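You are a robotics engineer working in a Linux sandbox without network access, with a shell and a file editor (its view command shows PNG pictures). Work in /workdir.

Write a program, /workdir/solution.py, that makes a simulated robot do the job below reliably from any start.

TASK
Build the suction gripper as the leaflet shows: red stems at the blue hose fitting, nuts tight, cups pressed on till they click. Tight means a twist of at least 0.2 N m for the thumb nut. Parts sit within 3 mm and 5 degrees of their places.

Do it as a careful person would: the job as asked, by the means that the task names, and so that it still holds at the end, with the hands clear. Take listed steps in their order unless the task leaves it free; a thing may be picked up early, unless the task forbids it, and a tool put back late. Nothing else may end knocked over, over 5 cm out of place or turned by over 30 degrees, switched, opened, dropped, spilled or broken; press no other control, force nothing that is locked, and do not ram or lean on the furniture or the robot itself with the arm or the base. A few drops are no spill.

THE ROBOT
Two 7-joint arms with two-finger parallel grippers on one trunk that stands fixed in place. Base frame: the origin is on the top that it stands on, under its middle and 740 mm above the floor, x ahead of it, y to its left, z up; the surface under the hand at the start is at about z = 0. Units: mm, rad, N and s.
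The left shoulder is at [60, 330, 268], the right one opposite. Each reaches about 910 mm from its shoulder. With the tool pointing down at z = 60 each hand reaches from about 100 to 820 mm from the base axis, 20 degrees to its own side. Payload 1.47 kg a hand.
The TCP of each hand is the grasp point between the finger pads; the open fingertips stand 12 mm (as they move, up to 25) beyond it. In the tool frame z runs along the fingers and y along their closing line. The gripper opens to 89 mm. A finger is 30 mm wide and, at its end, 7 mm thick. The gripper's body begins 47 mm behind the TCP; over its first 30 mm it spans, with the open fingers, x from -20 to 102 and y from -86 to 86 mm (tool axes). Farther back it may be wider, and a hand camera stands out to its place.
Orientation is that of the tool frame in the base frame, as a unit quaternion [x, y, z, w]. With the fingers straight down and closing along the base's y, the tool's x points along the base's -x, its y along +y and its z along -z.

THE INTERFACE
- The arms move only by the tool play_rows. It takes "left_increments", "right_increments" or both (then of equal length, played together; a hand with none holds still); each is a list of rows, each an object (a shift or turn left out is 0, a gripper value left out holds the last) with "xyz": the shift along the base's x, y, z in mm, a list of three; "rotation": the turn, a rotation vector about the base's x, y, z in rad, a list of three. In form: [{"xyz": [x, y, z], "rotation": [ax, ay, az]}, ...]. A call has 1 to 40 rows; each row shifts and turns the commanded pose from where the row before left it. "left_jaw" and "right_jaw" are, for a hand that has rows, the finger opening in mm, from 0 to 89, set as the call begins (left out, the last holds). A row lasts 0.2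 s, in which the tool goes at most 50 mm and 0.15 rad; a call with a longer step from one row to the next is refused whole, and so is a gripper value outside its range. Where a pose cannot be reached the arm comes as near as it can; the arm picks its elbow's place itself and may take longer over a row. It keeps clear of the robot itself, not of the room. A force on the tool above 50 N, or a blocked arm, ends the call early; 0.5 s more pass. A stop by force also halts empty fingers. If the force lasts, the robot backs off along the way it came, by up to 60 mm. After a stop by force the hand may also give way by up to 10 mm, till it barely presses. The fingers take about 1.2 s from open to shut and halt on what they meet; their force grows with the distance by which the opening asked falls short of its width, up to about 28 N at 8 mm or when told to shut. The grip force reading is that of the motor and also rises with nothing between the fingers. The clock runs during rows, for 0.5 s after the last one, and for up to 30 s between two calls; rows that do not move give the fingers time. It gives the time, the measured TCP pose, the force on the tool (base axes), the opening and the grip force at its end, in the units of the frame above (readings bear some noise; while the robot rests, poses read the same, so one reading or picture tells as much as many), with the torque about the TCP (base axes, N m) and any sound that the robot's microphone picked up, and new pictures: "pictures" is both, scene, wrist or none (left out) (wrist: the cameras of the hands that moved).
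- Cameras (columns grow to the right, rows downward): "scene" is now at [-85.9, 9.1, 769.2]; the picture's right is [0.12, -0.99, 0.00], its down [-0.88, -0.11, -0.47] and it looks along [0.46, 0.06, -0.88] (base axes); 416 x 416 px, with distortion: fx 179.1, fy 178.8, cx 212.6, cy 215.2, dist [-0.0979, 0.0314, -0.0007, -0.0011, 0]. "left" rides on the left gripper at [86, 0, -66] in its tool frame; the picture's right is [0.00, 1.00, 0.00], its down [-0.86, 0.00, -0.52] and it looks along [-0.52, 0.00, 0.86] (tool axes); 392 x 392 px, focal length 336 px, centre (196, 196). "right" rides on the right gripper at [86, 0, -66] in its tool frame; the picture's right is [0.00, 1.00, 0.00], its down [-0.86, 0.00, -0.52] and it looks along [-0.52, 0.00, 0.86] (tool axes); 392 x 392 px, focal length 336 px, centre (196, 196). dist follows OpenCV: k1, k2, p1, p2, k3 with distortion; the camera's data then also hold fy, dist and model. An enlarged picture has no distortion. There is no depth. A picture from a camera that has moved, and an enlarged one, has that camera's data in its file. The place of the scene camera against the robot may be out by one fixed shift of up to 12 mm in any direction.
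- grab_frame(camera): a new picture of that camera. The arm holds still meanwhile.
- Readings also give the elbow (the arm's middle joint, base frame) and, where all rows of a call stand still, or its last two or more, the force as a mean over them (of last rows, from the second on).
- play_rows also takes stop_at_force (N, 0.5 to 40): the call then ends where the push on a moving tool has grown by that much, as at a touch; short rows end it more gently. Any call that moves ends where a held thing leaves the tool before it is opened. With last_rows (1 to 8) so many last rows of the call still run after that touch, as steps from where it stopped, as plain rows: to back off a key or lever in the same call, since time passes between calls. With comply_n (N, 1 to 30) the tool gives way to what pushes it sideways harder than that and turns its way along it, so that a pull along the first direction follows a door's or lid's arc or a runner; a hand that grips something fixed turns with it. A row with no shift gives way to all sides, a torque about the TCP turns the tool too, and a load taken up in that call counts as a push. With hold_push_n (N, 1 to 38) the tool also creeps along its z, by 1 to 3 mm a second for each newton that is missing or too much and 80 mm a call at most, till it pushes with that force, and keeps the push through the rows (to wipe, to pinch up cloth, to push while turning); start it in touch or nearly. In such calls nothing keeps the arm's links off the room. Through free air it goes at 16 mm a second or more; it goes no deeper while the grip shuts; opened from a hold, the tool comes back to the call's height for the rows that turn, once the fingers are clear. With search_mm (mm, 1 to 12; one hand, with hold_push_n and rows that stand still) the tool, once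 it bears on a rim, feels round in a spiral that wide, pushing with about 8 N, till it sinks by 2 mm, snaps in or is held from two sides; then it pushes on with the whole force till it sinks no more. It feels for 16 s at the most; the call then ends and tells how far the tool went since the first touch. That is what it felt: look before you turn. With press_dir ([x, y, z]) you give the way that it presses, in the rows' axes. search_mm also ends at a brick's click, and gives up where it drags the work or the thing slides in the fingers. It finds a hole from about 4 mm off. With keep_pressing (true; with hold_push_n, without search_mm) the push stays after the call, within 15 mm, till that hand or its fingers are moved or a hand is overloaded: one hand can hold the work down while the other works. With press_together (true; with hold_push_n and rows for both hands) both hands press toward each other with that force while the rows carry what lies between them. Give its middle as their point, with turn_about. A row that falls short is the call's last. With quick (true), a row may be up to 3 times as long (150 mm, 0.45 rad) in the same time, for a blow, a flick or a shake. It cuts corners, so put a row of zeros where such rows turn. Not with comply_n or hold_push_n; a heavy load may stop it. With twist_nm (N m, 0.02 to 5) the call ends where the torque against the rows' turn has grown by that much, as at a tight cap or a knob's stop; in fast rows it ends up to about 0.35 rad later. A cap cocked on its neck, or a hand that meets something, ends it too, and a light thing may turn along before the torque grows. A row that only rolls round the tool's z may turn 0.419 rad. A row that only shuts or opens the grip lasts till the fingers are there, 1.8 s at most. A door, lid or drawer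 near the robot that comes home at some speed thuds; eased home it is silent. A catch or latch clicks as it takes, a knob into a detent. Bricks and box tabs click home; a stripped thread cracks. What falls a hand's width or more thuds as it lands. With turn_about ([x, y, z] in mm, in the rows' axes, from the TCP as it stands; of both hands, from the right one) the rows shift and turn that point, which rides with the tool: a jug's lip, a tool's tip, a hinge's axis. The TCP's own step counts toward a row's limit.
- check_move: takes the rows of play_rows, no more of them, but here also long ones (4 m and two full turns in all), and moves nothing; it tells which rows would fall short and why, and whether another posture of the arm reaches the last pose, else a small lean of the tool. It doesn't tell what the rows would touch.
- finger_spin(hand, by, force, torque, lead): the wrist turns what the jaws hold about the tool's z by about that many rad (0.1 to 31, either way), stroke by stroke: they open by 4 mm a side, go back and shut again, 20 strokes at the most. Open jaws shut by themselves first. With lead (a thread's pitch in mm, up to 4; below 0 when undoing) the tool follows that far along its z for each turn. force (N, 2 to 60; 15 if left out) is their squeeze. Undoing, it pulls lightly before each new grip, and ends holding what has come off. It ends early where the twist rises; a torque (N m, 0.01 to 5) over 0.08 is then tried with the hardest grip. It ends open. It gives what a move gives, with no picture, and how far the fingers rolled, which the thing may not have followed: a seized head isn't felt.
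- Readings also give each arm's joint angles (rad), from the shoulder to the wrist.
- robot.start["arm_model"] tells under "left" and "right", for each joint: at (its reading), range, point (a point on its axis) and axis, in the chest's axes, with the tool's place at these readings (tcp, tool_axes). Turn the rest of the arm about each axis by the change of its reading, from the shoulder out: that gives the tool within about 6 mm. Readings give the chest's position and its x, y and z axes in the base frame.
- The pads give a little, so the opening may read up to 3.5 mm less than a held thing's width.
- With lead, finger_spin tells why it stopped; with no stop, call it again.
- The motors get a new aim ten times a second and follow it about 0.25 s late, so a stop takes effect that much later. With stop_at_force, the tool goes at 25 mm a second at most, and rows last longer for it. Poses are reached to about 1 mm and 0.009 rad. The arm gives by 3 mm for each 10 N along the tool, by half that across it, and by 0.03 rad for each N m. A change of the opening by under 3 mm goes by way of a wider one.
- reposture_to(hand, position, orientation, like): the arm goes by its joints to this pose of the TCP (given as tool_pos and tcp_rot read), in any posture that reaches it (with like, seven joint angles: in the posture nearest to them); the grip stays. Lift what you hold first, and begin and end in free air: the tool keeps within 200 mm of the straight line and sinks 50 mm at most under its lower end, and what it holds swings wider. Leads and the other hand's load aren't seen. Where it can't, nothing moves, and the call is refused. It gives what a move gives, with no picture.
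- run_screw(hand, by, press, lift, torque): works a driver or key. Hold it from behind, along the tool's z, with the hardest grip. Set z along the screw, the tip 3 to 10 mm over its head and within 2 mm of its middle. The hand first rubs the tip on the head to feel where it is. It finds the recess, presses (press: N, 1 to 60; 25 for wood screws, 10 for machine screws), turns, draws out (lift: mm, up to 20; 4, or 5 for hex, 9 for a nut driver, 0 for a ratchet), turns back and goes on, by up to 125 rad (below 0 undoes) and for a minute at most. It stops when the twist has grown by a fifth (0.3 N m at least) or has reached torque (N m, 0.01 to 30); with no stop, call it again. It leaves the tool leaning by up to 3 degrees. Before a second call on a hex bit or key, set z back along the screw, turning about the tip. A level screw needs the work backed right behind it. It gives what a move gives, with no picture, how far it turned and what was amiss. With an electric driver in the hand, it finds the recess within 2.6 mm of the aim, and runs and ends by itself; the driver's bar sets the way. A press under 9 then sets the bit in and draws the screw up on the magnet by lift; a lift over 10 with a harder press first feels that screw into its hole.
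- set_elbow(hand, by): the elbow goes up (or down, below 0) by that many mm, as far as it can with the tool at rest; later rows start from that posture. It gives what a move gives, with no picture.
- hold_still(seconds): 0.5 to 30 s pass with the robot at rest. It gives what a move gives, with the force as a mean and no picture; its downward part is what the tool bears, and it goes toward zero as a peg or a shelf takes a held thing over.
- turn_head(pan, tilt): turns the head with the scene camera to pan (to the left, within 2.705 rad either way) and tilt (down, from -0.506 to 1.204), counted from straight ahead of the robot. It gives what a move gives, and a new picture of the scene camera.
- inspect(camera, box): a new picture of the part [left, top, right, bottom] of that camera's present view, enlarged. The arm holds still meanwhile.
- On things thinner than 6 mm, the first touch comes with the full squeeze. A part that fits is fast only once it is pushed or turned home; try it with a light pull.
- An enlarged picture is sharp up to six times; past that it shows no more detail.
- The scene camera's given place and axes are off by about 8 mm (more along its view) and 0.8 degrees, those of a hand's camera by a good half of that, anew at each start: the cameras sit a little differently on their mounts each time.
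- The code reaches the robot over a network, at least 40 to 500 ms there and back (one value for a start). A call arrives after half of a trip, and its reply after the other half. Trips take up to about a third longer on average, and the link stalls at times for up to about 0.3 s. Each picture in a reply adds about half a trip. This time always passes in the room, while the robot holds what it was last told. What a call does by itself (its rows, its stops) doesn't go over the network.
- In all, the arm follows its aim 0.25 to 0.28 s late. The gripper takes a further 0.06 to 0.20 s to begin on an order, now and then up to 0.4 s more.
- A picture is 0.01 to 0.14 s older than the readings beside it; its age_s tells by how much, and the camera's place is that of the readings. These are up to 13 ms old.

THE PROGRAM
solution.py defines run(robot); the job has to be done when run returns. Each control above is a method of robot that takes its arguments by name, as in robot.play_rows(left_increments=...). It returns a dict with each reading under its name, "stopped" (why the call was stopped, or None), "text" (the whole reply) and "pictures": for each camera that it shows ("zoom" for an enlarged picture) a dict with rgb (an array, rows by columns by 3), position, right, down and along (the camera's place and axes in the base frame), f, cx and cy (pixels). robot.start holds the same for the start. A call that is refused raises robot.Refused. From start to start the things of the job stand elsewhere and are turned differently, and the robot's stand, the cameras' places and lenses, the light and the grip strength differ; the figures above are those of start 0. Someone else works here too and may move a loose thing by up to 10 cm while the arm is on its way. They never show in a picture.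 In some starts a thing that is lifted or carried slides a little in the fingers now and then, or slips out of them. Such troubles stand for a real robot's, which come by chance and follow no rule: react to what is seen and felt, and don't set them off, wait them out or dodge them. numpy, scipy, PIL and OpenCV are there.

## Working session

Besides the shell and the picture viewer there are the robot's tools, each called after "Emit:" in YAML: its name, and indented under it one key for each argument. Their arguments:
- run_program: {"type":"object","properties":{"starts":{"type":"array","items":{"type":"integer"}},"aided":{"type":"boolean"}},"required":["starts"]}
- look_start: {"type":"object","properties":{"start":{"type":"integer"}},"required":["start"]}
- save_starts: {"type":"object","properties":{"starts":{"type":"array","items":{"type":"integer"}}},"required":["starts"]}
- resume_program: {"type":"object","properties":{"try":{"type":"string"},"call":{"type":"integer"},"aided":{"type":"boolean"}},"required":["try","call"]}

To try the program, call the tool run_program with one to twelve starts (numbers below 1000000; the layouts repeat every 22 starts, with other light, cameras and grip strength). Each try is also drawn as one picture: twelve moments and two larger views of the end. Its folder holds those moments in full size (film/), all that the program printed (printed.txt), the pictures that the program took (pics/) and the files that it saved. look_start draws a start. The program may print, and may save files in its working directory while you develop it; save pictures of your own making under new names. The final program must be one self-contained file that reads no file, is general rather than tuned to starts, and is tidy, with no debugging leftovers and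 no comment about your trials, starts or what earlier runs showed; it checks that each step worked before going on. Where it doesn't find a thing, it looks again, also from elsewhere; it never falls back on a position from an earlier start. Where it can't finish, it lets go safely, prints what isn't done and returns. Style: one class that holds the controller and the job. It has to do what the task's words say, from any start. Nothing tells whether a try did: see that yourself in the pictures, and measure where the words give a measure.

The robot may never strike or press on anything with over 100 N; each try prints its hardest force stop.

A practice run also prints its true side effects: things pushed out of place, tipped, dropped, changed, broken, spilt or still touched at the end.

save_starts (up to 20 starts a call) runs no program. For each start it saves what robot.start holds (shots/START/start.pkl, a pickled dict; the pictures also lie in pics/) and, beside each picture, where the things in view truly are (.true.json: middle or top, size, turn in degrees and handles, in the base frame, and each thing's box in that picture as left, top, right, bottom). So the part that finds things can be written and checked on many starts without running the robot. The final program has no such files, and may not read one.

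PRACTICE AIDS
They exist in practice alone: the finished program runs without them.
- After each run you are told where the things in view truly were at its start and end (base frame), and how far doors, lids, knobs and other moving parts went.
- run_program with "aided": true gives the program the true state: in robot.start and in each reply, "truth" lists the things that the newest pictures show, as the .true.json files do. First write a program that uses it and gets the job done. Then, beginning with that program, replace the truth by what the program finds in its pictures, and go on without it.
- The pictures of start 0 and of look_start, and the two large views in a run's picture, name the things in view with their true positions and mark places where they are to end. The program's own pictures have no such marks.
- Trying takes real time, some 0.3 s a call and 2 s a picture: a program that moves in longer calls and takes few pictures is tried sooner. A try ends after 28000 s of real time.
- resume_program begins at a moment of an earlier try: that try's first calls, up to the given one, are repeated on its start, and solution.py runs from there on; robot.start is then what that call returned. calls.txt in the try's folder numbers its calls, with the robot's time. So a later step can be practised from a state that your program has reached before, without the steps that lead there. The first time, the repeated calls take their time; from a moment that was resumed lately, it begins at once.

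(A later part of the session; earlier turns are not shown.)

View /workdir/v/a.png

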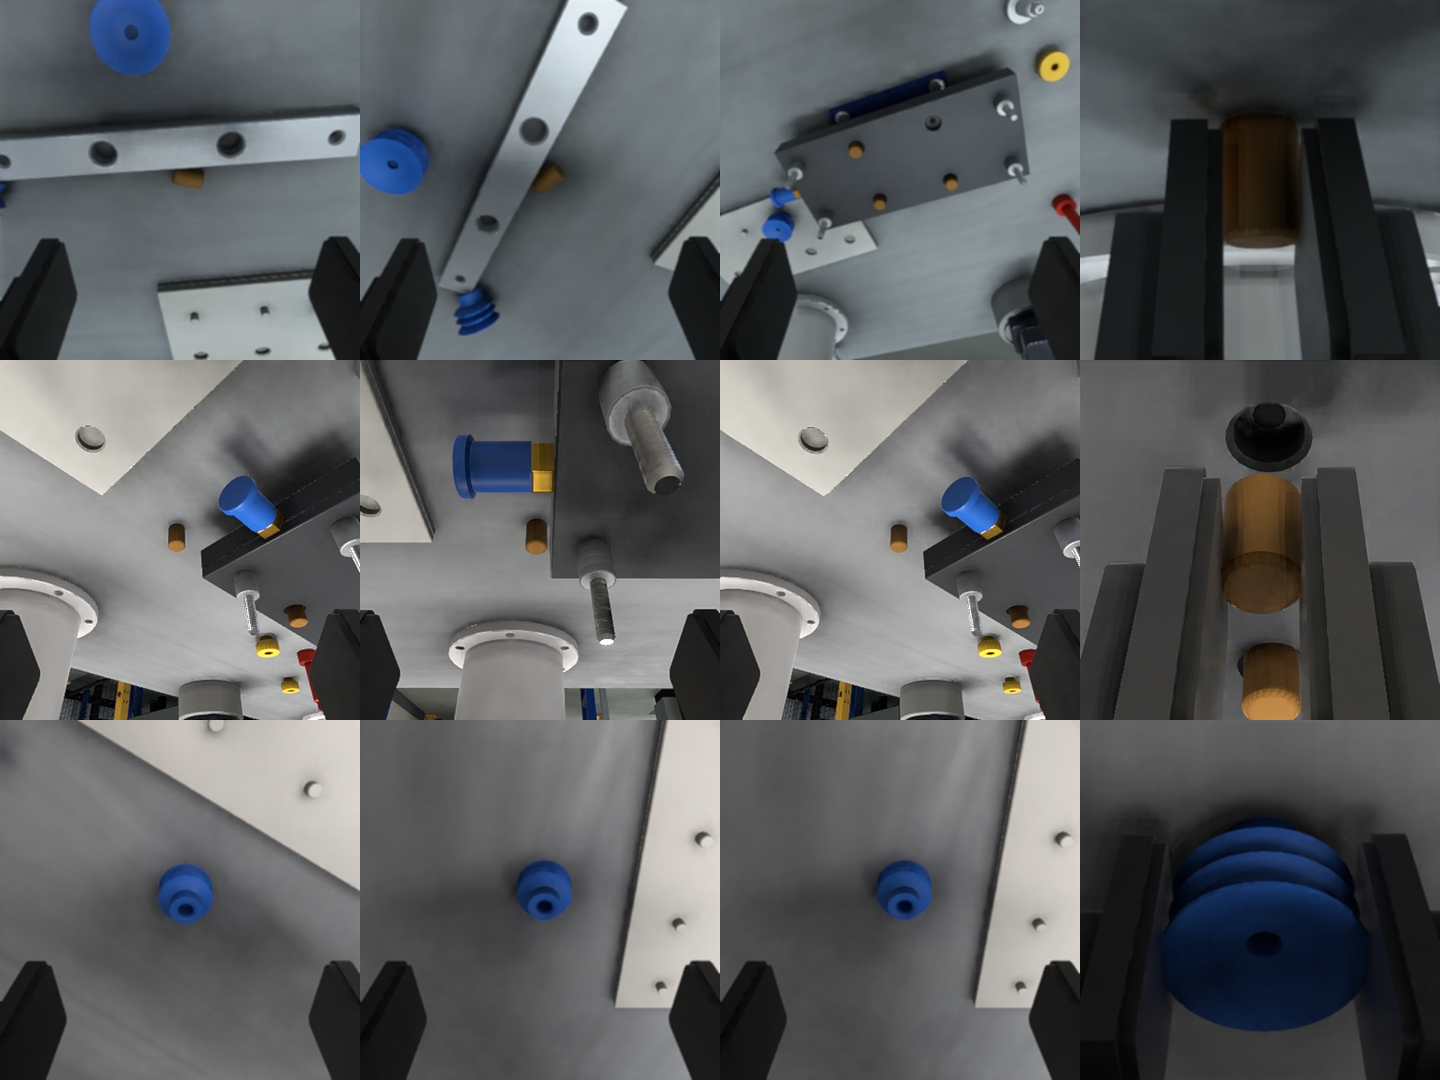

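```bash
cd /workdir && ls && wc -l src/*.py && cat src/f_room.py && cat src/i_handle.py
```

```text
M.pkl
ba0.py
build.py
e1.py
e2.py
e3.py
e4.py
e5.py
ed.py
final_v1.py
lay.py
lib.py
m2.py
meas.py
mk.py
mont.py
offl.py
pics
pv.py
runs
shots
solution.py
src
src_v1
src_v2
src_v3
src_v4
src_v5
src_v6
start0
stats.py
t1.py
t2.py
t3.py
t4.py
t_bar.py
t_bar2.py
t_board.py
t_cal.py
t_col.py
t_cup.py
t_det.py
t_f.py
t_fil.py
t_fit.py
t_h2.py
t_held.py
t_l.py
t_loc.py
t_m.py
t_man.py
t_p.py
t_park.py
t_plan.py
t_roll.py
t_seat.py
t_v.py
v
x_a.py
x_b.py
x_blob.py
x_dev.py
x_n.py
x_p.py
x_survey.py
x_t.py
x_touch.py
xlib.py
    78 src/a_head.py
    88 src/b_geom.py
    75 src/c_manifold.py
    62 src/c_manifold0.py
   352 src/d_parts.py
   131 src/e_detect.py
   265 src/f_room.py
   332 src/g_core.py
   176 src/h_track.py
   220 src/i_handle.py
   233 src/j_job.py
     4 src/z_run.py
  2016 total


# ---------------------------------------------------------------------------- room for the hand
# A tool pose is (x, y, z, yaw, pitch), see tool_axes. Obstacles are clouds of points.
def axes_of(pose):
    return tool_axes(pose[3], pose[4])


def backed_off(pose, distance):
    return np.r_[pose[:3] - distance * axes_of(pose)[:, 2], pose[3:]]


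def fingertip(width):
    """How far the fingertips stand beyond the TCP at this opening."""
    return np.sqrt(55.0 ** 2 - (width / 2 - 9.0) ** 2) - 29.7


def hand_boxes(shut, opened):
    """The hand as boxes (low and high corners, tool frame, y >= 0) while it moves between two openings."""
    inner, outer, tip = shut / 2, opened / 2, fingertip(min(max(shut, 18.0), opened))
    return np.array([[[-15.4, inner, -15], [15.4, outer + 7.5, tip]],
                     [[-10, inner, -20], [10, outer + 14.5, tip - 11]],
                     [[-16, inner - 2, -47], [16, outer + 20, -10]],
                     [[-8, 0, -47], [8, outer + 36, -25]],
                     [[-8, 0, -75], [8, min(outer + 53, 87), -38]],
                     [[-29, 0, -85], [29, 55, -44]],
                     [[-40, 0, -175], [40, 56, -85]],
                     [[-59, 0, -123], [-30, 20, -80]],
                     [[70, 0, -103], [110, 17, -57]],
                     [[30, 0, -130], [85, 10, -80]],
                     [[-52, 0, -300], [52, 52, -175]]], float)


def box_corners(boxes):
    return np.array([[b[i, 0], s * b[1, 1], b[k, 2]] for b in boxes for i in (0, 1) for s in (-1, 1) for k in (0, 1)])


def gaps(boxes, pose, points):
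    """For each box of the hand, its distance to the nearest point."""
    q = (points - pose[:3]) @ axes_of(pose)
    q[:, 1] = np.abs(q[:, 1])
    q = q[(np.abs(q[:, 0]) < 170) & (q[:, 1] < 150) & (q[:, 2] < 130) & (q[:, 2] > -360)]
    if not len(q):
        return np.full(len(boxes), 60.0)
    outside = np.maximum(boxes[:, None, 0] - q, q - boxes[:, None, 1])
    return (np.linalg.norm(np.maximum(outside, 0), axis=2) + np.minimum(outside.max(2), 0)).min(1)


def lowest(boxes, pose):
    return pose[2] + (box_corners(boxes) @ axes_of(pose)[2]).min()


def block_points(pose, half_x, half_y, heights, spacing, x=0.0, y=0.0):
    """The top of a block at the last height, and its outline at the others."""
    gx, gy = np.meshgrid(np.linspace(-half_x, half_x, int(2 * half_x / spacing) + 2),
                         np.linspace(-half_y, half_y, int(2 * half_y / spacing) + 2))
    rim = (np.abs(gx) == half_x) | (np.abs(gy) == half_y)
    layers = [on_floor_plan(pose, x + gx[rim], y + gy[rim], z) for z in heights[:-1]]
    return np.vstack(layers + [on_floor_plan(pose, x + gx.ravel(), y + gy.ravel(), heights[-1])])


def tube_points(start, end, radius, spacing):
    start, end = np.asarray(start, float), np.asarray(end, float)
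    across = cross_axes(unit(end - start))
    angles = np.linspace(0, 2 * np.pi, max(8, int(2 * np.pi * radius / spacing)), endpoint=False)
    ring = radius * np.c_[np.cos(angles), np.sin(angles)] @ across
    line = np.linspace(start, end, int(np.linalg.norm(end - start) / spacing) + 2)
    return np.vstack([(line[:, None] + ring).reshape(-1, 3), end + ring / 2, end])


def cross_axes(axis):
    first = unit(np.cross(axis, UP if abs(axis[2]) < 0.9 else [1.0, 0.0, 0.0]))
    return np.array([first, np.cross(axis, first)])


def wall_behind(leaflet, manifold):
    """Pose of the wall that the leaflet leans on; its x points into the wall."""
    back = on_floor_plan(leaflet, 2 * LEAFLET_DEPTH, 0, 0)
    return np.r_[back[:2], manifold[2] + np.pi / 2 * np.sign(np.sin(leaflet[2] - manifold[2]))]


def fixed_points(manifold, leaflet):
    """The manifold, the leaflet with the wall behind it, and the robot's own feet and mast."""
    clouds = [block_points(manifold, *PLATE_HALF, (27, 38, PLATE_Z), 7), block_points(manifold, 60, 60, (8, 12), 8),
              tube_points(*on_floor_plan(manifold, np.array([110, 144]), 0, 38), 10, 6)]
    for i, j in CORNERS:
        foot = on_floor_plan(manifold, i * STUD_X, j * ROW_Y, PLATE_Z)
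        clouds += [tube_points(foot, foot + UP * SPACER, 6.5, 5), tube_points(foot, foot + UP * STUD, 3, 5)]
    x, y = [g.ravel() for g in np.meshgrid(np.linspace(-1, 1, 41), np.linspace(-1, 1, 31))]
    clouds.append(on_floor_plan(leaflet, (1 + x) * LEAFLET_DEPTH, y * LEAFLET_HALF, (1 - np.abs(x)) * LEAFLET_Z))
    y, z = [g.ravel() for g in np.meshgrid(np.arange(-900, 901, 25), np.arange(0, 751, 25))]
    clouds.append(on_floor_plan(wall_behind(leaflet, manifold), 0, y, z))
    for shoulder in SHOULDER.values():
        foot = shoulder * [1, 1, 0]
        clouds += [tube_points(foot, foot + UP * 110, ARM_BASE, 10), tube_points(foot, foot + UP * 330, 56, 14),
                   block_points((*foot[:2], 0), 35, 32, (20, 45, 70), 12, x=-85)]
    clouds += [tube_points([0, 0, 0], [0, 0, 12], 48, 9), tube_points([-10, 0, 0], [-10, 0, 760], 36, 14)]
    return np.vstack(clouds)


def clear_of_bases(part):
    """The level shift that takes a part well clear of the arms' bases."""
    out = np.vstack([(part_points(part) - shoulder) * [1, 1, 0] for shoulder in SHOULDER.values()])
    nearest = min(out, key=np.linalg.norm)
    return unit(nearest) * max(0.0, ARM_BASE + 20 - np.linalg.norm(nearest))


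def wrist_place(hand, pose):
    along = axes_of(pose)[:, 2]
    out = pose[:3] - 247 * along - SHOULDER[hand]
    return SHOULDER[hand] + out - 76 * unit(out - (out @ along) * along)


def limbs(hand, pose, elbow=None):
    """Points along an arm, four each for the upper arm, forearm, wrist, hand and camera. By default the elbow is up."""
    shoulder, wrist = SHOULDER[hand], wrist_place(hand, pose)
    if elbow is None:
        span, out = np.linalg.norm(wrist - shoulder), unit(wrist - shoulder)
        along = np.clip((UPPER_ARM ** 2 - FOREARM ** 2 + span ** 2) / (2 * span), -UPPER_ARM, UPPER_ARM)
        elbow = shoulder + along * out + np.sqrt(UPPER_ARM ** 2 - along ** 2) * unit(UP - out[2] * out)
    joints = np.array([shoulder, elbow, wrist, *pose[:3] + [[0, 0, -247], [0, 0, -30], [70, 0, -80]] @ axes_of(pose).T])
    return np.linspace(joints[:-1], joints[1:], 5, axis=1)[:, 1:].reshape(-1, 3)


def wrist_roll(hand, pose):
    """How far the last joint is from the middle of its range, with the elbow straight up."""
    return wrap(pose[3] - heading(pose[:3] - 150 * axes_of(pose)[:, 2] - SHOULDER[hand]) + np.pi)


def strain(hand, pose):
    """0 for an easy pose of the arm, 1 at the edge of what it can do."""
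    out = wrist_place(hand, pose) - SHOULDER[hand]
    span, roll = np.linalg.norm(out), abs(wrist_roll(hand, pose))
    ends = pose[:3] + np.array([[0, 0, -200], [110, 0, -80]]) @ axes_of(pose).T
    body, camera = np.linalg.norm((ends - SHOULDER[OTHER[hand]])[:, :2], axis=1)
    low_wrist = (pose[4] * np.cos(roll) - 0.6) / 0.45
    return max(0.0, (span - 560) / 72, (260 - span) / 130, (150 - np.hypot(*out[:2])) / 90, (roll - 2.1) / 0.85,
               (260 - body) / 65, (200 - camera) / 65, low_wrist)


def eased(start, end, step):
    """Poses from start to end, slow at both ends, no more than `step` mm or 0.14 rad apart."""
    span = max(np.linalg.norm(end[:3] - start[:3]) / step, np.linalg.norm(end[3:] - start[3:]) / 0.14)
    if span < 0.4:
        return [end]
    count = int(np.ceil(span + 1.2))
    speed = np.minimum(1.0, 0.4 + 0.6 * np.minimum(np.arange(count), np.arange(count)[::-1]))
    return list(start + np.outer(np.cumsum(speed) / speed.sum(), end - start))


# ---------------------------------------------------------------------------- ways to hold a part
CLEARANCE = np.array([1.5, 1.5, 3, 3, 4, 4, 5, 5, 5, 5, 8])
YAWS = np.arange(24) * np.pi / 12
PITCHES = (0.0, -0.25, 0.25, -0.45, 0.45, -0.58, 0.6, -0.68, 0.8, 0.95)


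def stand_off(kind):
    """How far before its grip the hand stops, and how far it lifts the part at first."""
    return 45 if kind.endswith("stem") else 32


def room_at(boxes, pose, points, way):
    """What is left over the needed clearance, at a pose and on the way out of it."""
    points = points[np.linalg.norm(points - pose[:3], axis=1) < 400]
    room = 60.0 if lowest(boxes[2:], pose) > 4 else -1.0
    for distance in (0, 12, 28, 50):
        if room < 0:
            break
        room = min(room, (gaps(boxes, np.r_[pose[:3] + distance * way, pose[3:]], points) - CLEARANCE).min())
    return room


def grips_on(part, pitches):
    """The ways in which the pads can close on the part without touching what it lies on.

    Yields (cost, the part in the tool frame, the tool poses that hold it so).
    """
    spec, axis = KINDS[part.kind], part.axes[:, 2]
    (low, high), tip = spec.grip, fingertip(spec.width)
    zone = part.at + np.outer(np.linspace(low, high, 13) - height_of(part.kind) / 2, axis)
    floor = max(0.0, part.at[2] - hang(part.kind, part.axes))
    stands = np.sin(tilt_of(part)) < 0.12
    all_round = stands and not spec.half
    own, shut = part_points(part), hand_boxes(spec.width + 4, spec.width + 4)

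    def grip(yaw, pitch, offset, zone):
        square = stands and pitch == 0
        depth = (high - low) / 2 if square else np.clip((high - low) / 2, 6, 8)
        pose = np.r_[zone[6] - tool_axes(yaw, pitch) @ [offset, 0, tip - depth], yaw, pitch]
        pose = backed_off(pose, max(0.0, floor + 1.5 - lowest(shut[:1], pose)) / np.cos(pitch))
        for rise in (0, 4, 8):
            local = (zone - pose[:3] - UP * rise) @ axes_of(pose)
            covered = np.mean((np.abs(local[:, 0]) < 14) & (local[:, 2] < tip - 2) & (local[:, 2] > -12)) * (high - low)
            if covered > 3.5 and (square or gaps(shut, pose, own - UP * rise).min() > 0.5):
                bare = max(0.0, min(high - low - 2.5, 11) - covered)
                return 0.06 * abs(offset) + abs(pitch) + 0.2 * bare, pose + [0, 0, rise, 0, 0]
        return None, None

    offsets = (0, 5, -5, 9, -9) if stands else (0, 4, -4, 8, -8, 12, -12, 16, -16)
    off_centres = (0, 35, -35, 55, -55, 75, -75) if spec.half else (0,)
    for yaw in (0.0,) if all_round else heading(part.axes[:, 0] if spec.half else axis) + np.array([0, np.pi]):
        for off_centre, pitch, offset in product(off_centres, pitches, offsets):
            cost, pose = grip(yaw, pitch, offset, zone + off_centre * part.axes[:, 0])
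            if pose is not None:
                yield cost + abs(off_centre) / 15, relative(part, pose[:3], axes_of(pose)), [
                    np.r_[zone[6] + turn(UP * more) @ (pose[:3] - zone[6]), yaw + more, pitch]
                    for more in (YAWS if all_round else (0.0,))]


def righting_pitch(held):
    """The pitch of the tool at which the held part stands upright."""
    pitch = np.arctan2(held.axes[0, 2], -held.axes[2, 2])
    return (pitch + 0.9) % np.pi - 0.9 if held.kind in ("filter", "bar") else pitch


def ways_down(held, slant=0.4):
    """(cost, pitch, height of the TCP) for setting a held part down, the more upright the better.

    slant: how far it may be left to tip into its resting position.
    """
    spec = KINDS[held.kind]
    boxes = hand_boxes(spec.width, spec.width + 14)
    ways = []
    for pitch in np.arange(-0.7, 1.16, 0.05).round(2):
        pose = np.array([0, 0, 0, 0, pitch])
        part = carried(held, pose[:3], axes_of(pose))
        height = hang(part.kind, part.axes) - part.at[2]
        drop = max(0.0, 1.2 - height - lowest(boxes[:2], pose), 5 - height - lowest(boxes[2:], pose))
        tilts = spec.tilts
        rest = tilts[np.argmin(np.abs(tilts - tilt_of(part)) - 0.1 * (tilts == 0))]
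        amiss = abs(rest - tilt_of(part))
        if drop < 20 * slant + 2 and amiss < slant:
            steep = max(0, -0.45 - pitch, pitch - 0.9)
            cost = work_left(rest) + 8 * amiss + 0.35 * drop + 0.5 * abs(pitch) + 6 * steep
            ways.append((cost, pitch, height + drop))
    return sorted(ways)


def work_left(tilt):
    return np.interp(tilt, (0, 0.15, 0.5, 1.6, 3.2), (0, 0, 7, 9, 18))


def seats_on(manifold):
    """The parts in their places, in the leaflet's order.

    entry: how far above its place a part first meets another. cover: the number of the seat that hides it later.
    """
    def seat(kind, x, y, foot, entry, cover=None):
        at = on_floor_plan(manifold, x, y, PLATE_Z + foot + height_of(kind) / 2)
        part = make_part(kind, at, turn(UP * manifold[2]))
        part.entry, part.cover = entry, cover
        return part

    stems, corners = {1: "red stem", -1: "grey stem"}, list(enumerate(CORNERS))
    seats = [seat("filter", i * PORT_X, j * ROW_Y, -PORT_DEPTH, PORT_DEPTH, 4 + k) for k, (i, j) in corners]
    seats += [seat(stems[i], i * PORT_X, j * ROW_Y, 0, height_of("filter") - PORT_DEPTH, 8 + k % 2)
              for k, (i, j) in corners]
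    seats += [seat("bar", 0, j * ROW_Y, SPACER, height_of("red stem") - SPACER, 10 + k) for k, (i, j) in corners[:2]]
    seats += [seat("nut", i * STUD_X, j * ROW_Y, SPACER + SLAB_Z, STUD - SPACER - SLAB_Z) for i, j in CORNERS]
    return seats + [seat("cup", i * PORT_X, j * ROW_Y, height_of(stems[i]) - BARB, BARB) for i, j in CORNERS[::-1]]


def sits_in(seat, view):
    found = fit_part(seat, [view], (0.5, 0.5, 4, 0.03, 0.03, 0.02))
    return found.score > 0.55 and np.linalg.norm(found.at - seat.at) < 2.7 and tilt_of(found) < 0.08

    # ------------------------------------------------------------------------ taking and setting down
    def grips(self, part, seat, but=()):
        """The ways to take a part, the best first; `direct` ones go to the seat, the others back to the bench."""
        width, queue = KINDS[part.kind].width, []
        fitting = self.fitting_costs(seat) if seat is not None else {}
        relay = 2.5 + 5 * (part.kind == "bar") + 1.5 * self.balks["relay"] * (tilt_of(part) < 0.2)
        for cost, held, poses in grips_on(part, PITCHES if tilt_of(part) < 0.2 else np.arange(-6, 11) / 10):
            lean = abs(righting_pitch(held))
            plans = [(False, relay + way[0]) for way in ways_down(held, 0.3)[:1]]
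            if seat is not None and lean < (0.5 if part.kind == "bar" else 0.2) and abs(held.at[0]) < 25:
                plans.append((True, 6 * lean))
            for hand, pose in ((hand, pose) for hand in SHOULDER for pose in poses):
                effort = strain(hand, pose)
                if effort < 0.97:
                    swing = abs(wrist_roll(hand, pose) - wrist_roll(hand, self.pose(hand)))
                    total = cost + 3 * effort ** 2 + 0.1 * swing + np.linalg.norm(pose[:2] - SHOULDER[hand][:2]) / 500
                    queue += [Record(cost=total + extra + more + (fitting[hand] if direct else 0), hand=hand, pose=pose,
                                     jaw=width + spare, held=held, direct=direct)
                              for direct, extra in plans for spare, more in ((15, 0.0), (7, 0.8))]
        queue = sorted((grip.cost, k, False, grip) for k, grip in enumerate(queue))
        points, seatable = self.obstacles([part, *but]), {}
        while queue:
            cost, k, checked, grip = heapq.heappop(queue)
            if any(hand == grip.hand and np.linalg.norm((grip.pose - pose) * [1, 1, 1, 0, 160]) < 14
                   and abs(wrap(grip.pose[3] - pose[3])) < 0.4 for hand, pose in self.failed_grips):
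                continue
            if checked:
                yield grip
                continue
            room = room_at(hand_boxes(width, grip.jaw), grip.pose, points, -axes_of(grip.pose)[:, 2])
            key = grip.hand, id(grip.held)
            if room >= 0 and grip.direct and key not in seatable:
                seatable[key] = self.seat_pose(grip.hand, grip.held, seat, but=[part, *but])[1] is not None
            if room >= 0 and (not grip.direct or seatable[key]):
                heapq.heappush(queue, (cost + 4 / (1 + min(room, 10)) - 4 / 11, k, True, grip))

    def fitting_costs(self, seat):
        """For each hand, how much harder than the other one it finds it to fill this seat."""
        held = next(grips_on(seat, (0.0,)))[1]
        costs = {hand: min(self.seat_pose(hand, held, seat)[0], 20) + 2 * self.balks[hand] for hand in SHOULDER}
        return {hand: cost - min(costs.values()) for hand, cost in costs.items()}

    def best_grip(self, part, seat, but=()):
        return next(self.grips(part, seat, but), None)

    def approach(self, part, grip):
        self.failed_grips.append((grip.hand, grip.pose))
        return self.reach(grip.hand, backed_off(grip.pose, stand_off(part.kind)), grip.jaw, [grip.pose])

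    def take(self, part, grip):
        """From just before the part, grips it and lifts it. Returns whether the hand holds it."""
        hand, pose, width = grip.hand, grip.pose, KINDS[part.kind].width
        way, tip = -axes_of(pose)[:, 2], np.array([0, 0, fingertip(width)])
        view = self.look(hand, *(() if part.kind == "bar" else (part.at, 45)))
        again = fit_part(part, [view], (1.0, 1.0, 0.2, 0.01, 0.01, 0.01), reaches=(2, 1.2, 1))
        if again.score < min(0.4, 0.6 * part.score):
            part.error = 8.0
            self.note(self.look(hand))
            self.glide(hand, backed_off(pose, 90))
            return False
        pose = np.r_[pose[:3] + (again.at - part.at) * [1, 1, 0], pose[3:]]
        if self.close_in(hand, pose, tip, way, (9, 0), stop_at_force=4):
            self.glide(hand, backed_off(pose, 90))
            part.error = 8.0
            return False
        self.set_jaw(hand, 0)
        held = relative(again, *self.measured(hand))
        held.at[1] = 0.0
        self.forget(part)
        if not width - 5 < self.width(hand) < width + 3:
            self.let_go(hand, grip.jaw + 6, way)
            part.error = 8.0
            self.loose.append(part)
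            return False
        self.held[hand], self.failed_grips, away = held, [], clear_of_bases(again)
        self.check_held(hand, fresh=True)
        if away.any():
            self.shift(hand, away + 2 * UP, 4, stop_at_force=5)
        self.taken_from[hand] = np.r_[self.pose(hand)[:2], pose[2:]]
        self.shift(hand, 6 * UP, 3)
        self.glide(hand, backed_off(self.pose(hand), stand_off(part.kind) + 50 * (part.at[2] > PLATE_Z)), 15)
        return True

    def check_held(self, hand, fresh=False):
        """Measures how the part sits in the fingers: before the lift it may be off sideways, later it may slide."""
        held = self.held[hand]
        expected = carried(held, *self.measured(hand))
        view = self.look(hand, *(() if held.kind == "bar" else (expected.at, 16 + 0.6 * height_of(held.kind))))
        expected, closing, wide = carried(held, *view.tool), view.tool[1][:, 1], (8, 6, 4, 3, 2, 1.2, 1)
        frame = np.c_[np.cross(closing, UP), closing, UP]
        likely = (4, 0.4) if fresh else (0.4, 4)
        cases = ((0.4, 0.4, 0.01, (1.5, 1.2, 1)), (*likely, 0.01, wide), (*likely, 0.2, wide))
        fits = [fit_part(expected, [view], (aside, 0.25, down, 0.005, tilt, 0.005), frame, reaches)
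                for aside, down, tilt, reaches in cases]
        doubts = (0, 0.05, 0.07 if KINDS[held.kind].hue is None else 0.18)
        self.held[hand] = relative(fits[np.argmax([fit.score - doubt for fit, doubt in zip(fits, doubts)])], *view.tool)

    def let_go(self, hand, jaw, way=UP, distance=45):
        self.held[hand] = None
        self.set_jaw(hand, jaw)
        self.shift(hand, 12 * way, 6)
        self.shift(hand, (distance - 12) * way, 17)

    def free_spots(self, hand, held):
        """(pose of the tool, place) for setting the held part down on the open bench, the best first."""
        boxes = hand_boxes(KINDS[held.kind].width, KINDS[held.kind].width + 14)
        points = self.obstacles()
        low = cKDTree(np.vstack([points[points[:, 2] < 90][:, :2], *self.cluttered]))
        places = on_floor_plan(self.manifold, *np.mgrid[-420:421:30, -300:151:30].reshape(2, -1), 0)
        places = places[places[:, 0] > 110]
        space = low.query(places[:, :2])[0]
        here, options = self.measured(hand)[0], []
        for place, clear in zip(places[space > 50], space[space > 50]):
            own, other = [np.linalg.norm((place - SHOULDER[side])[:2]) for side in (hand, OTHER[hand])]
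            cost = np.linalg.norm(place - here) / 500 + 60 / min(clear, 110) + max(0, 240 - np.linalg.norm(place)) / 60
            cost += sum(max(0, 290 - r, r - 560) for r in (own, other)) / 80 + max(0, own - other) / 120
            options.append((cost, place))
        spots, ways, roll_now = [], ways_down(held)[:3], wrist_roll(hand, self.pose(hand))
        options.sort(key=lambda option: option[0])
        for (cost, place), (extra, pitch, height), yaw in product(options[:50], ways, YAWS[::2]):
            pose = np.r_[place[:2] - (tool_axes(yaw, pitch) @ held.at)[:2], height, yaw, pitch]
            effort, roll = strain(hand, pose), wrist_roll(hand, pose)
            awkward = 2 * effort ** 2 + 0.1 * abs(roll - roll_now) + max(0.0, abs(roll) - 1.0) * (abs(pitch) > 0.3)
            if effort < 0.85:
                spots.append((cost + extra + awkward, pose, place))
        for _, pose, place in sorted(spots, key=lambda spot: spot[0]):
            footprint = part_points(carried(held, pose[:3], axes_of(pose)))[:, :2]
            if all(np.linalg.norm(place[:2] - other) > 45 for other in self.cluttered):
                if low.query(footprint)[0].min() > 22 and room_at(boxes, pose, points, UP) > 10:
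                    yield pose, place

    def set_down(self, hand):
        """Sets the held part down on bare bench, as upright as the grip allows, or else where it came from."""
        bare = None
        for pose, place in islice(self.free_spots(hand, self.held[hand]), 12):
            if bare is None or np.linalg.norm(bare - place) > 1:
                view = self.go_and_look(hand, place, 260, pose[3])
                if view is None or not is_bare(view, place, self.taken()):
                    self.cluttered.append(place[:2])
                    continue
                bare = place
            if self.reach(hand, pose + [0, 0, 30, 0, 0], onward=[pose]):
                self.check_held(hand)
                ways = ways_down(self.held[hand]) or [(0, *pose[[4, 2]])]
                _, pitch, height = min(ways, key=lambda way: way[0] + 12 * abs(way[1] - pose[4]))
                if self.put_down(hand, np.r_[pose[:2], height, pose[3], pitch]):
                    return
                self.cluttered.append(place[:2])
        pose, self.cluttered = self.taken_from[hand], []
        if not (self.reach(hand, backed_off(pose, 45) + [0, 0, 7, 0, 0]) and self.put_down(hand, pose)):
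            raise RuntimeError("there is no place to set a part down")

    def put_down(self, hand, pose):
        """Lowers the held part and lets go of it, unless it meets something high up. Returns whether it let go."""
        above = self.pose(hand)
        self.glide(hand, pose + [0, 0, 7, 0, 0], 10, stop_at_force=4)
        self.shift(hand, UP * (pose[2] - 0.7 - self.measured(hand)[0][2]), 1.2, stop_at_force=2)
        if self.measured(hand)[0][2] > pose[2] + 12:
            self.glide(hand, above, 10)
            return False
        part = carried(self.held[hand], *self.measured(hand))
        part.error = 8.0
        self.let_go(hand, KINDS[part.kind].width + 14, unit(UP - axes_of(pose)[:, 2]), 60)
        self.loose.append(part)
        return True

    def in_the_way(self, part, seat):
        """A part that lies on this one, or that keeps the fingers from it; a fitted bar has to come off for that."""
        if part.kind == "bar" and part.at[2] > PLATE_Z and self.best_grip(part, seat) is None:
            for number in [number for number, other in self.fitted.items() if other.kind == "bar"]:
                bar = self.fitted.pop(number)
                self.loose.append(make_part("bar", bar.at, bar.axes))
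                return self.loose[-1]
        near = [other for other in self.loose if other is not part and other.kind != "bar"
                and separation(other, part) < 70 and other.at[2] > part.at[2] - 30]
        for other in near if part.kind == "bar" else ():
            local = np.abs((part_points(other) - part.at) @ part.axes)
            if np.any(np.all(local[:, :2] < np.add(KINDS["bar"].half, 4), 1)):
                return other

        def can_take(but):
            grip = self.best_grip(part, seat, but)
            return grip is not None and (grip.direct or part.kind != "bar")

        if not near or can_take([]) or not can_take(near):
            return None
        nearest = min(near, key=lambda other: separation(other, part))
        return next((other for other in near if can_take([other])), nearest)

    def fetch(self, seat):
        """Takes a part for this seat, first turning it up or clearing its way as needed. Returns the hand."""
        blocker, snags, lost_at = None, Counter(), None

        def trouble(part):
            work = np.linalg.norm(part.at - seat.at) / 300 + work_left(tilt_of(part)) / 30 + snags[id(part)]
            return work - part.score - 1.5 * (part.at[2] > PLATE_Z)

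        for _ in range(20):
            if not self.count(seat.kind) and not self.search(seat.kind, lost_at):
                raise RuntimeError(f"no {seat.kind} is to be found")
            part = blocker or min((part for part in self.loose if part.kind == seat.kind), key=trouble)
            aim = None if blocker else seat
            grip, blocker = self.best_grip(part, aim), None
            if not self.examine(part, grip.hand if grip else self.nearest_hand(part.at), grip and grip.pose[3]):
                lost_at = part.at
                continue
            snags[id(part)] += 0.3
            blocker = self.in_the_way(part, aim)
            if blocker:
                continue
            grip = next((grip for grip in islice(self.grips(part, aim), 16) if self.approach(part, grip)), None)
            if grip is None:
                self.failed_grips = []
            elif self.take(part, grip):
                if grip.direct:
                    return grip.hand
                self.balks["relay"] += tilt_of(part) < 0.2 and aim is not None
                self.set_down(grip.hand)
        raise RuntimeError(f"no {seat.kind} could be picked up")
```

```bash
cd /workdir && cat t_f.py offl.py ed.py build.py mk.py x_dev.py x_a.py x_b.py; ls runs | tail -40
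```

```text
from offl import *
def setup(run,man=None):
    b=builder(run); b.loose=[]; b.fitted={}; b.failed_grips=[]; b.balks=Counter()
    return b
def why(b,part,seat):
    t=time.time(); g=b.best_grip(part,seat); print(show(part),'->',g and (g.hand,g.pose,g.jaw,g.direct,round(g.cost,1)),'%.1fs'%(time.time()-t))
    pts=b.obstacles([part]); w=KINDS[part.kind].width; L=[]
    for cost,held,poses in grips_on(part,PITCHES if tilt_of(part)<.2 else np.arange(-6,11)/10):
        for pose in poses:
            e=min((strain(h,pose),h) for h in SHOULDER)
            if e[0]<1.3:
                bx=hand_boxes(w,w+7); G=gaps(bx,pose,pts)-CLEARANCE
                L.append((room_at(bx,pose,pts,-axes_of(pose)[:,2]),e,pose,int(G.argmin())))
    L.sort(key=lambda l:-l[0])
    for l in L[:5]: print('   room %.1f strain %.2f %s'%(l[0],*l[1]),l[2],'box',l[3])
    for l in [l for l in L if l[1][0]<.97][:5]: print('  *room %.1f strain %.2f %s'%(l[0],*l[1]),l[2],'box',l[3])
if __name__=='__main__':
    b=setup('028_start18'); print(b.manifold,b.leaflet,b.board.at)
    p=make_part('filter',[237,306,9],np.eye(3)); b.loose=[p]; why(b,p,b.seats[1])
from lib import *
class Fake:
    Refused=KeyError
    def __init__(s,r): s.start=r
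def builder(run,key=None):
    D=pickle.load(open(glob.glob('runs/%s/dev.pkl'%run)[0],'rb'))
    ks=[k for k in D['states'] if key is None or k[1]==key]
    d=pickle.loads(D['states'][ks[-1]]); r=d.pop('readings'); d.pop('n')
    b=Builder(Fake(r)); vars(b).update(d); b.fixed=fixed_points(b.manifold,b.leaflet); b.seats=seats_on(b.manifold)
    return b
def edit(path):
    global s,P
    P='/workdir/'+path; s=open(P).read()
def done(): open(P,'w').write(s)
def rep(a,b):
    global s
    assert s.count(a)==1,(s.count(a),a)
    s=s.replace(a,b); done()
def between(a,b,new):
    global s
    i=s.index(a); j=s.index(b,i) if b else len(s)
    s=s[:i]+new+s[j:]; done()
import sys,glob
parts=sys.argv[1:]
src=''.join(open(f).read() for f in sorted(glob.glob('src/[a-y]_*.py')))
for p in parts: src+=open(p).read()
open('solution.py','w').write(src)
compile(src,'solution.py','exec')
print(len(src.splitlines()),'lines')
# usage: mk.py run call body.py  -> solution.py that resumes from a saved state
import sys,glob,pickle,zlib,base64,subprocess
exec(open('lib.py').read())
D=pickle.load(open(glob.glob('runs/%s*/dev.pkl'%sys.argv[1])[0],'rb'))
if len(sys.argv)<3: print(list(D['states'])); sys.exit()
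st=[v for k,v in D['states'].items() if k[1]==int(sys.argv[2])][0]
open('x_blob.py','w').write('BLOB=%r\n'%base64.b64encode(zlib.compress(st)).decode())
subprocess.run([sys.executable,'build.py','x_dev.py','x_blob.py',sys.argv[3]])


# ---- development harness
import pickle, base64, zlib, time, traceback
NAME={'dust filter':'filter','long stem':'red stem','short stem':'grey stem','clamp bar':'bar','thumb nut':'nut','suction cup':'cup'}
np.set_printoptions(precision=2,suppress=True,linewidth=200)
def show(p): return 'None' if p is None else '%s %s T%.0f s%.2f'%(p.kind,p.at.round(1),np.degrees(tilt_of(p)),p.score)
class Counting:
    def __init__(s,r): s.r=r; s.n=0; s.start=r.start; s.Refused=r.Refused
    def __getattr__(s,k):
        def f(**a):
            s.n+=1
            r=getattr(s.r,k)(**a)
            if k=='check_move' and 'fall short' in r['text']: s.log('  check:',r['text'][r['text'].find('('):][:150])
            return r
        return f
KEYS='aim mount pairs held scene_shift manifold leaflet board loose fitted cluttered failed_grips taken_from seats strays balks'.split()
class Dev(Builder):
    def __init__(s,robot):
        super().__init__(Counting(robot)); s.views=[]; s.joints=[]; s.truth={}; s.states={}; s.depth=0; s.out=open('log.txt','w'); s.t0=time.time(); s.robot.log=s.log
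    def log(s,*a):
        print('%4d %6.1f '%(s.robot.n,s.readings['t'])+' '*s.depth,*a,file=s.out,flush=True)
    def call(s,control,**a):
        if time.time()-s.t0>s.cap: s.cap+=300; raise RuntimeError('wall clock')
        r=super().call(control,**a)
        for o in r.get('truth') or []:
            if o['name'] in NAME: s.last_truth=r['truth']
        if control not in('grab_frame','inspect'):
            s.joints.append((s.robot.n,control,*[(r[h+'_tool_pos'],r[h+'_elbow'],r[h+'_joint angles'],r[h+'_tcp_rot']) for h in SHOULDER],r['t']))
            h='left' if 'left_increments' in a or a.get('hand')=='left' else 'right'
            opt={k:v for k,v in a.items() if 'increments' not in k and k not in('press_dir','turn_about')}
            if r.get('stopped') or 'hold_push_n' in a or control=='finger_spin' or 'twist_nm' in a or 'heard' in r['text'].lower():
                extra=[l.split('; the commanded')[0] for l in r['text'].splitlines() if not l.startswith(('t:','left_','right_','chest','head','left joints','right joints'))]
                s.log('  >',control,opt,'|',' '.join(extra).replace('the force on the tool changed by as much as was asked','force')[:420],'| F',r[h+'_wrist_force'],'M',r[h+'_moment'],'w',r[h+'_grip_width'],'z',r[h+'_tool_pos'][2])
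        return r
    def keep(s,v):
        d={k:x for k,x in vars(v).items() if k not in('rgb','cache')}
        d.update(jpg=cv2.imencode('.png',v.rgb.astype(np.uint8))[1].tobytes(),n=s.robot.n,truth=s.readings.get('truth'),held=pickle.loads(pickle.dumps(s.held)),why=s.why[-1] if s.why else '')
        s.views.append(d); return v
    why=[]; cap=4200
    def look(s,*a,**k): return s.keep(super().look(*a,**k))
    def look_from_head(s,*a,**k): return s.keep(super().look_from_head(*a,**k))
    def true(s,p):
        T=[o for o in getattr(s,'last_truth',[]) if NAME.get(o['name'])==p.kind]
        if not T: return ''
        o=min(T,key=lambda o:np.linalg.norm(p.at-o['centre'])); return 'true-err %s T%d'%((p.at-o['centre']).round(1),o['tilt'])
    def state(s):
        d={k:getattr(s,k) for k in KEYS}; d['head']=Record(**{**vars(s.head),'rgb':np.empty((416,416,0)),'cache':{}}); d['n']=s.robot.n
        d['readings']={k:v for k,v in s.readings.items() if k not in('pictures','truth','arm_model','text')}
        return pickle.dumps(d)
    def restore(s,blob):
        d=pickle.loads(zlib.decompress(base64.b64decode(blob))); s.robot.n=d.pop('n'); r=d.pop('readings'); vars(s).update(d); s.readings={**r,**s.readings}
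        s.fixed=fixed_points(s.manifold,s.leaflet); s.seats=seats_on(s.manifold); s.fitted={n:s.seats[n] for n in s.fitted}
def traced(name,before=None,after=None,state=False):
    base=getattr(Builder,name)
    def f(s,*a,**k):
        if state: s.states[(name,s.robot.n)]=s.state()
        if before: s.log(name,before(s,*a,**k))
        s.depth+=1; s.why.append(name)
        try: r=base(s,*a,**k)
        except InterruptedError:
            if name=='install': s.log('SLIPPED',show(s.strays[-1]))
            raise
        finally: s.depth-=1; s.why.pop()
        if after: s.log(name,'->',after(s,r,*a,**k))
        return r
    setattr(Dev,name,f)
traced('calibrate',None,lambda s,r,h:(h,s.manifold))
traced('survey',None,lambda s,r:'leaflet %s board %s\n'%(s.leaflet,s.board and (s.board.at,round(np.degrees(heading(s.board.axes[:,0]))),round(s.board.score,2)))+'\n'.join('        '+show(p) for p in s.loose))
traced('install',lambda s,n:'%d %s real %.0f'%(n,show(s.seats[n]),time.time()-s.t0),lambda s,r,n:r,True)
traced('tighten',None,lambda s,r,h,seat:'%s M %s z %.1f'%(r,s.readings[h+'_moment'],s.measured(h)[0][2]),True)
traced('review',lambda s:'',None,True)
traced('track_down',lambda s,p:show(p),lambda s,r,p:'; '.join(show(q)+' '+s.true(q) for q in s.loose if q.kind==p.kind),True)
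traced('search',lambda s,k,near,most=None:(k,near,most),lambda s,r,k,near,most=None:[show(p) for p in s.loose if p.kind==k])
traced('examine',None,lambda s,r,p,h,yaw=None:'%s %s %s %s'%(r,h,show(p),s.true(p)))
traced('take',None,lambda s,r,p,g:'%s direct %s %s pose %s jaw %.0f cost %.1f w %.1f'%(r,g.direct,g.hand,g.pose,g.jaw,g.cost,s.width(g.hand)))
traced('check_held',None,lambda s,r,h,fresh=0:'at %s axis %s %s'%(s.held[h].at,s.held[h].axes[:,2].round(3),s.true(carried(s.held[h],*s.measured(h)))))
traced('set_down',lambda s,h:h,lambda s,r,h:show(s.loose[-1])+' pitch %.2f'%s.pose(h)[4])
traced('bring',None,lambda s,r,h,seat:'%s %s'%(r,s.held[h] and (carried(s.held[h],*s.measured(h)).at-seat.at)))
traced('put_in',None,lambda s,r,h,seat,feel:'%s %s'%(r,s.held[h] and (carried(s.held[h],*s.measured(h)).at-seat.at)),True)
traced('confirm',None,lambda s,r,h,n:'%d %s %s'%(n,r,s.true(s.seats[n])))
_travel=Builder.travel
def travel(s,h,goal,*a,**k):
    r=_travel(s,h,goal,*a,**k)
    if not r: s.log('travel failed',h,goal,'strain %.2f'%strain(h,goal))
    return r
Dev.travel=travel
def harness(robot,body,blob=None):
    b=Dev(robot)
    try:
        if blob: b.restore(blob)
        body(b)
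    except Exception:
        b.log(traceback.format_exc()); print(traceback.format_exc()[-500:])
    b.states[('end',b.robot.n)]=b.state()
    print('fitted',len(b.fitted),'real',round(time.time()-b.t0))
    pickle.dump(dict(views=b.views,joints=b.joints,states=b.states,m=b.manifold,leaflet=b.leaflet),open('dev.pkl','wb'))
def run(robot):
    harness(robot,lambda b:b.run())
def run(robot):
    def body(b):
        b.build=b.fill_seats
        b.run()
    harness(robot,body,BLOB)
021_start16
022_start12
022_start16
022_start3
022_start5
023_start13
023_start14
023_start15
023_start3
024_start3
025_start14
026_start15
027_start13
027_start15
027_start2
027_start3
028_start0
028_start1
028_start10
028_start11
028_start17
028_start18
028_start19
028_start4
029_start18
030_start18
031_start18
032_start18
033_start1024
033_start103
033_start20
033_start2026
033_start21
033_start211
033_start3110
033_start347
033_start487
033_start555
033_start711
033_start889
```

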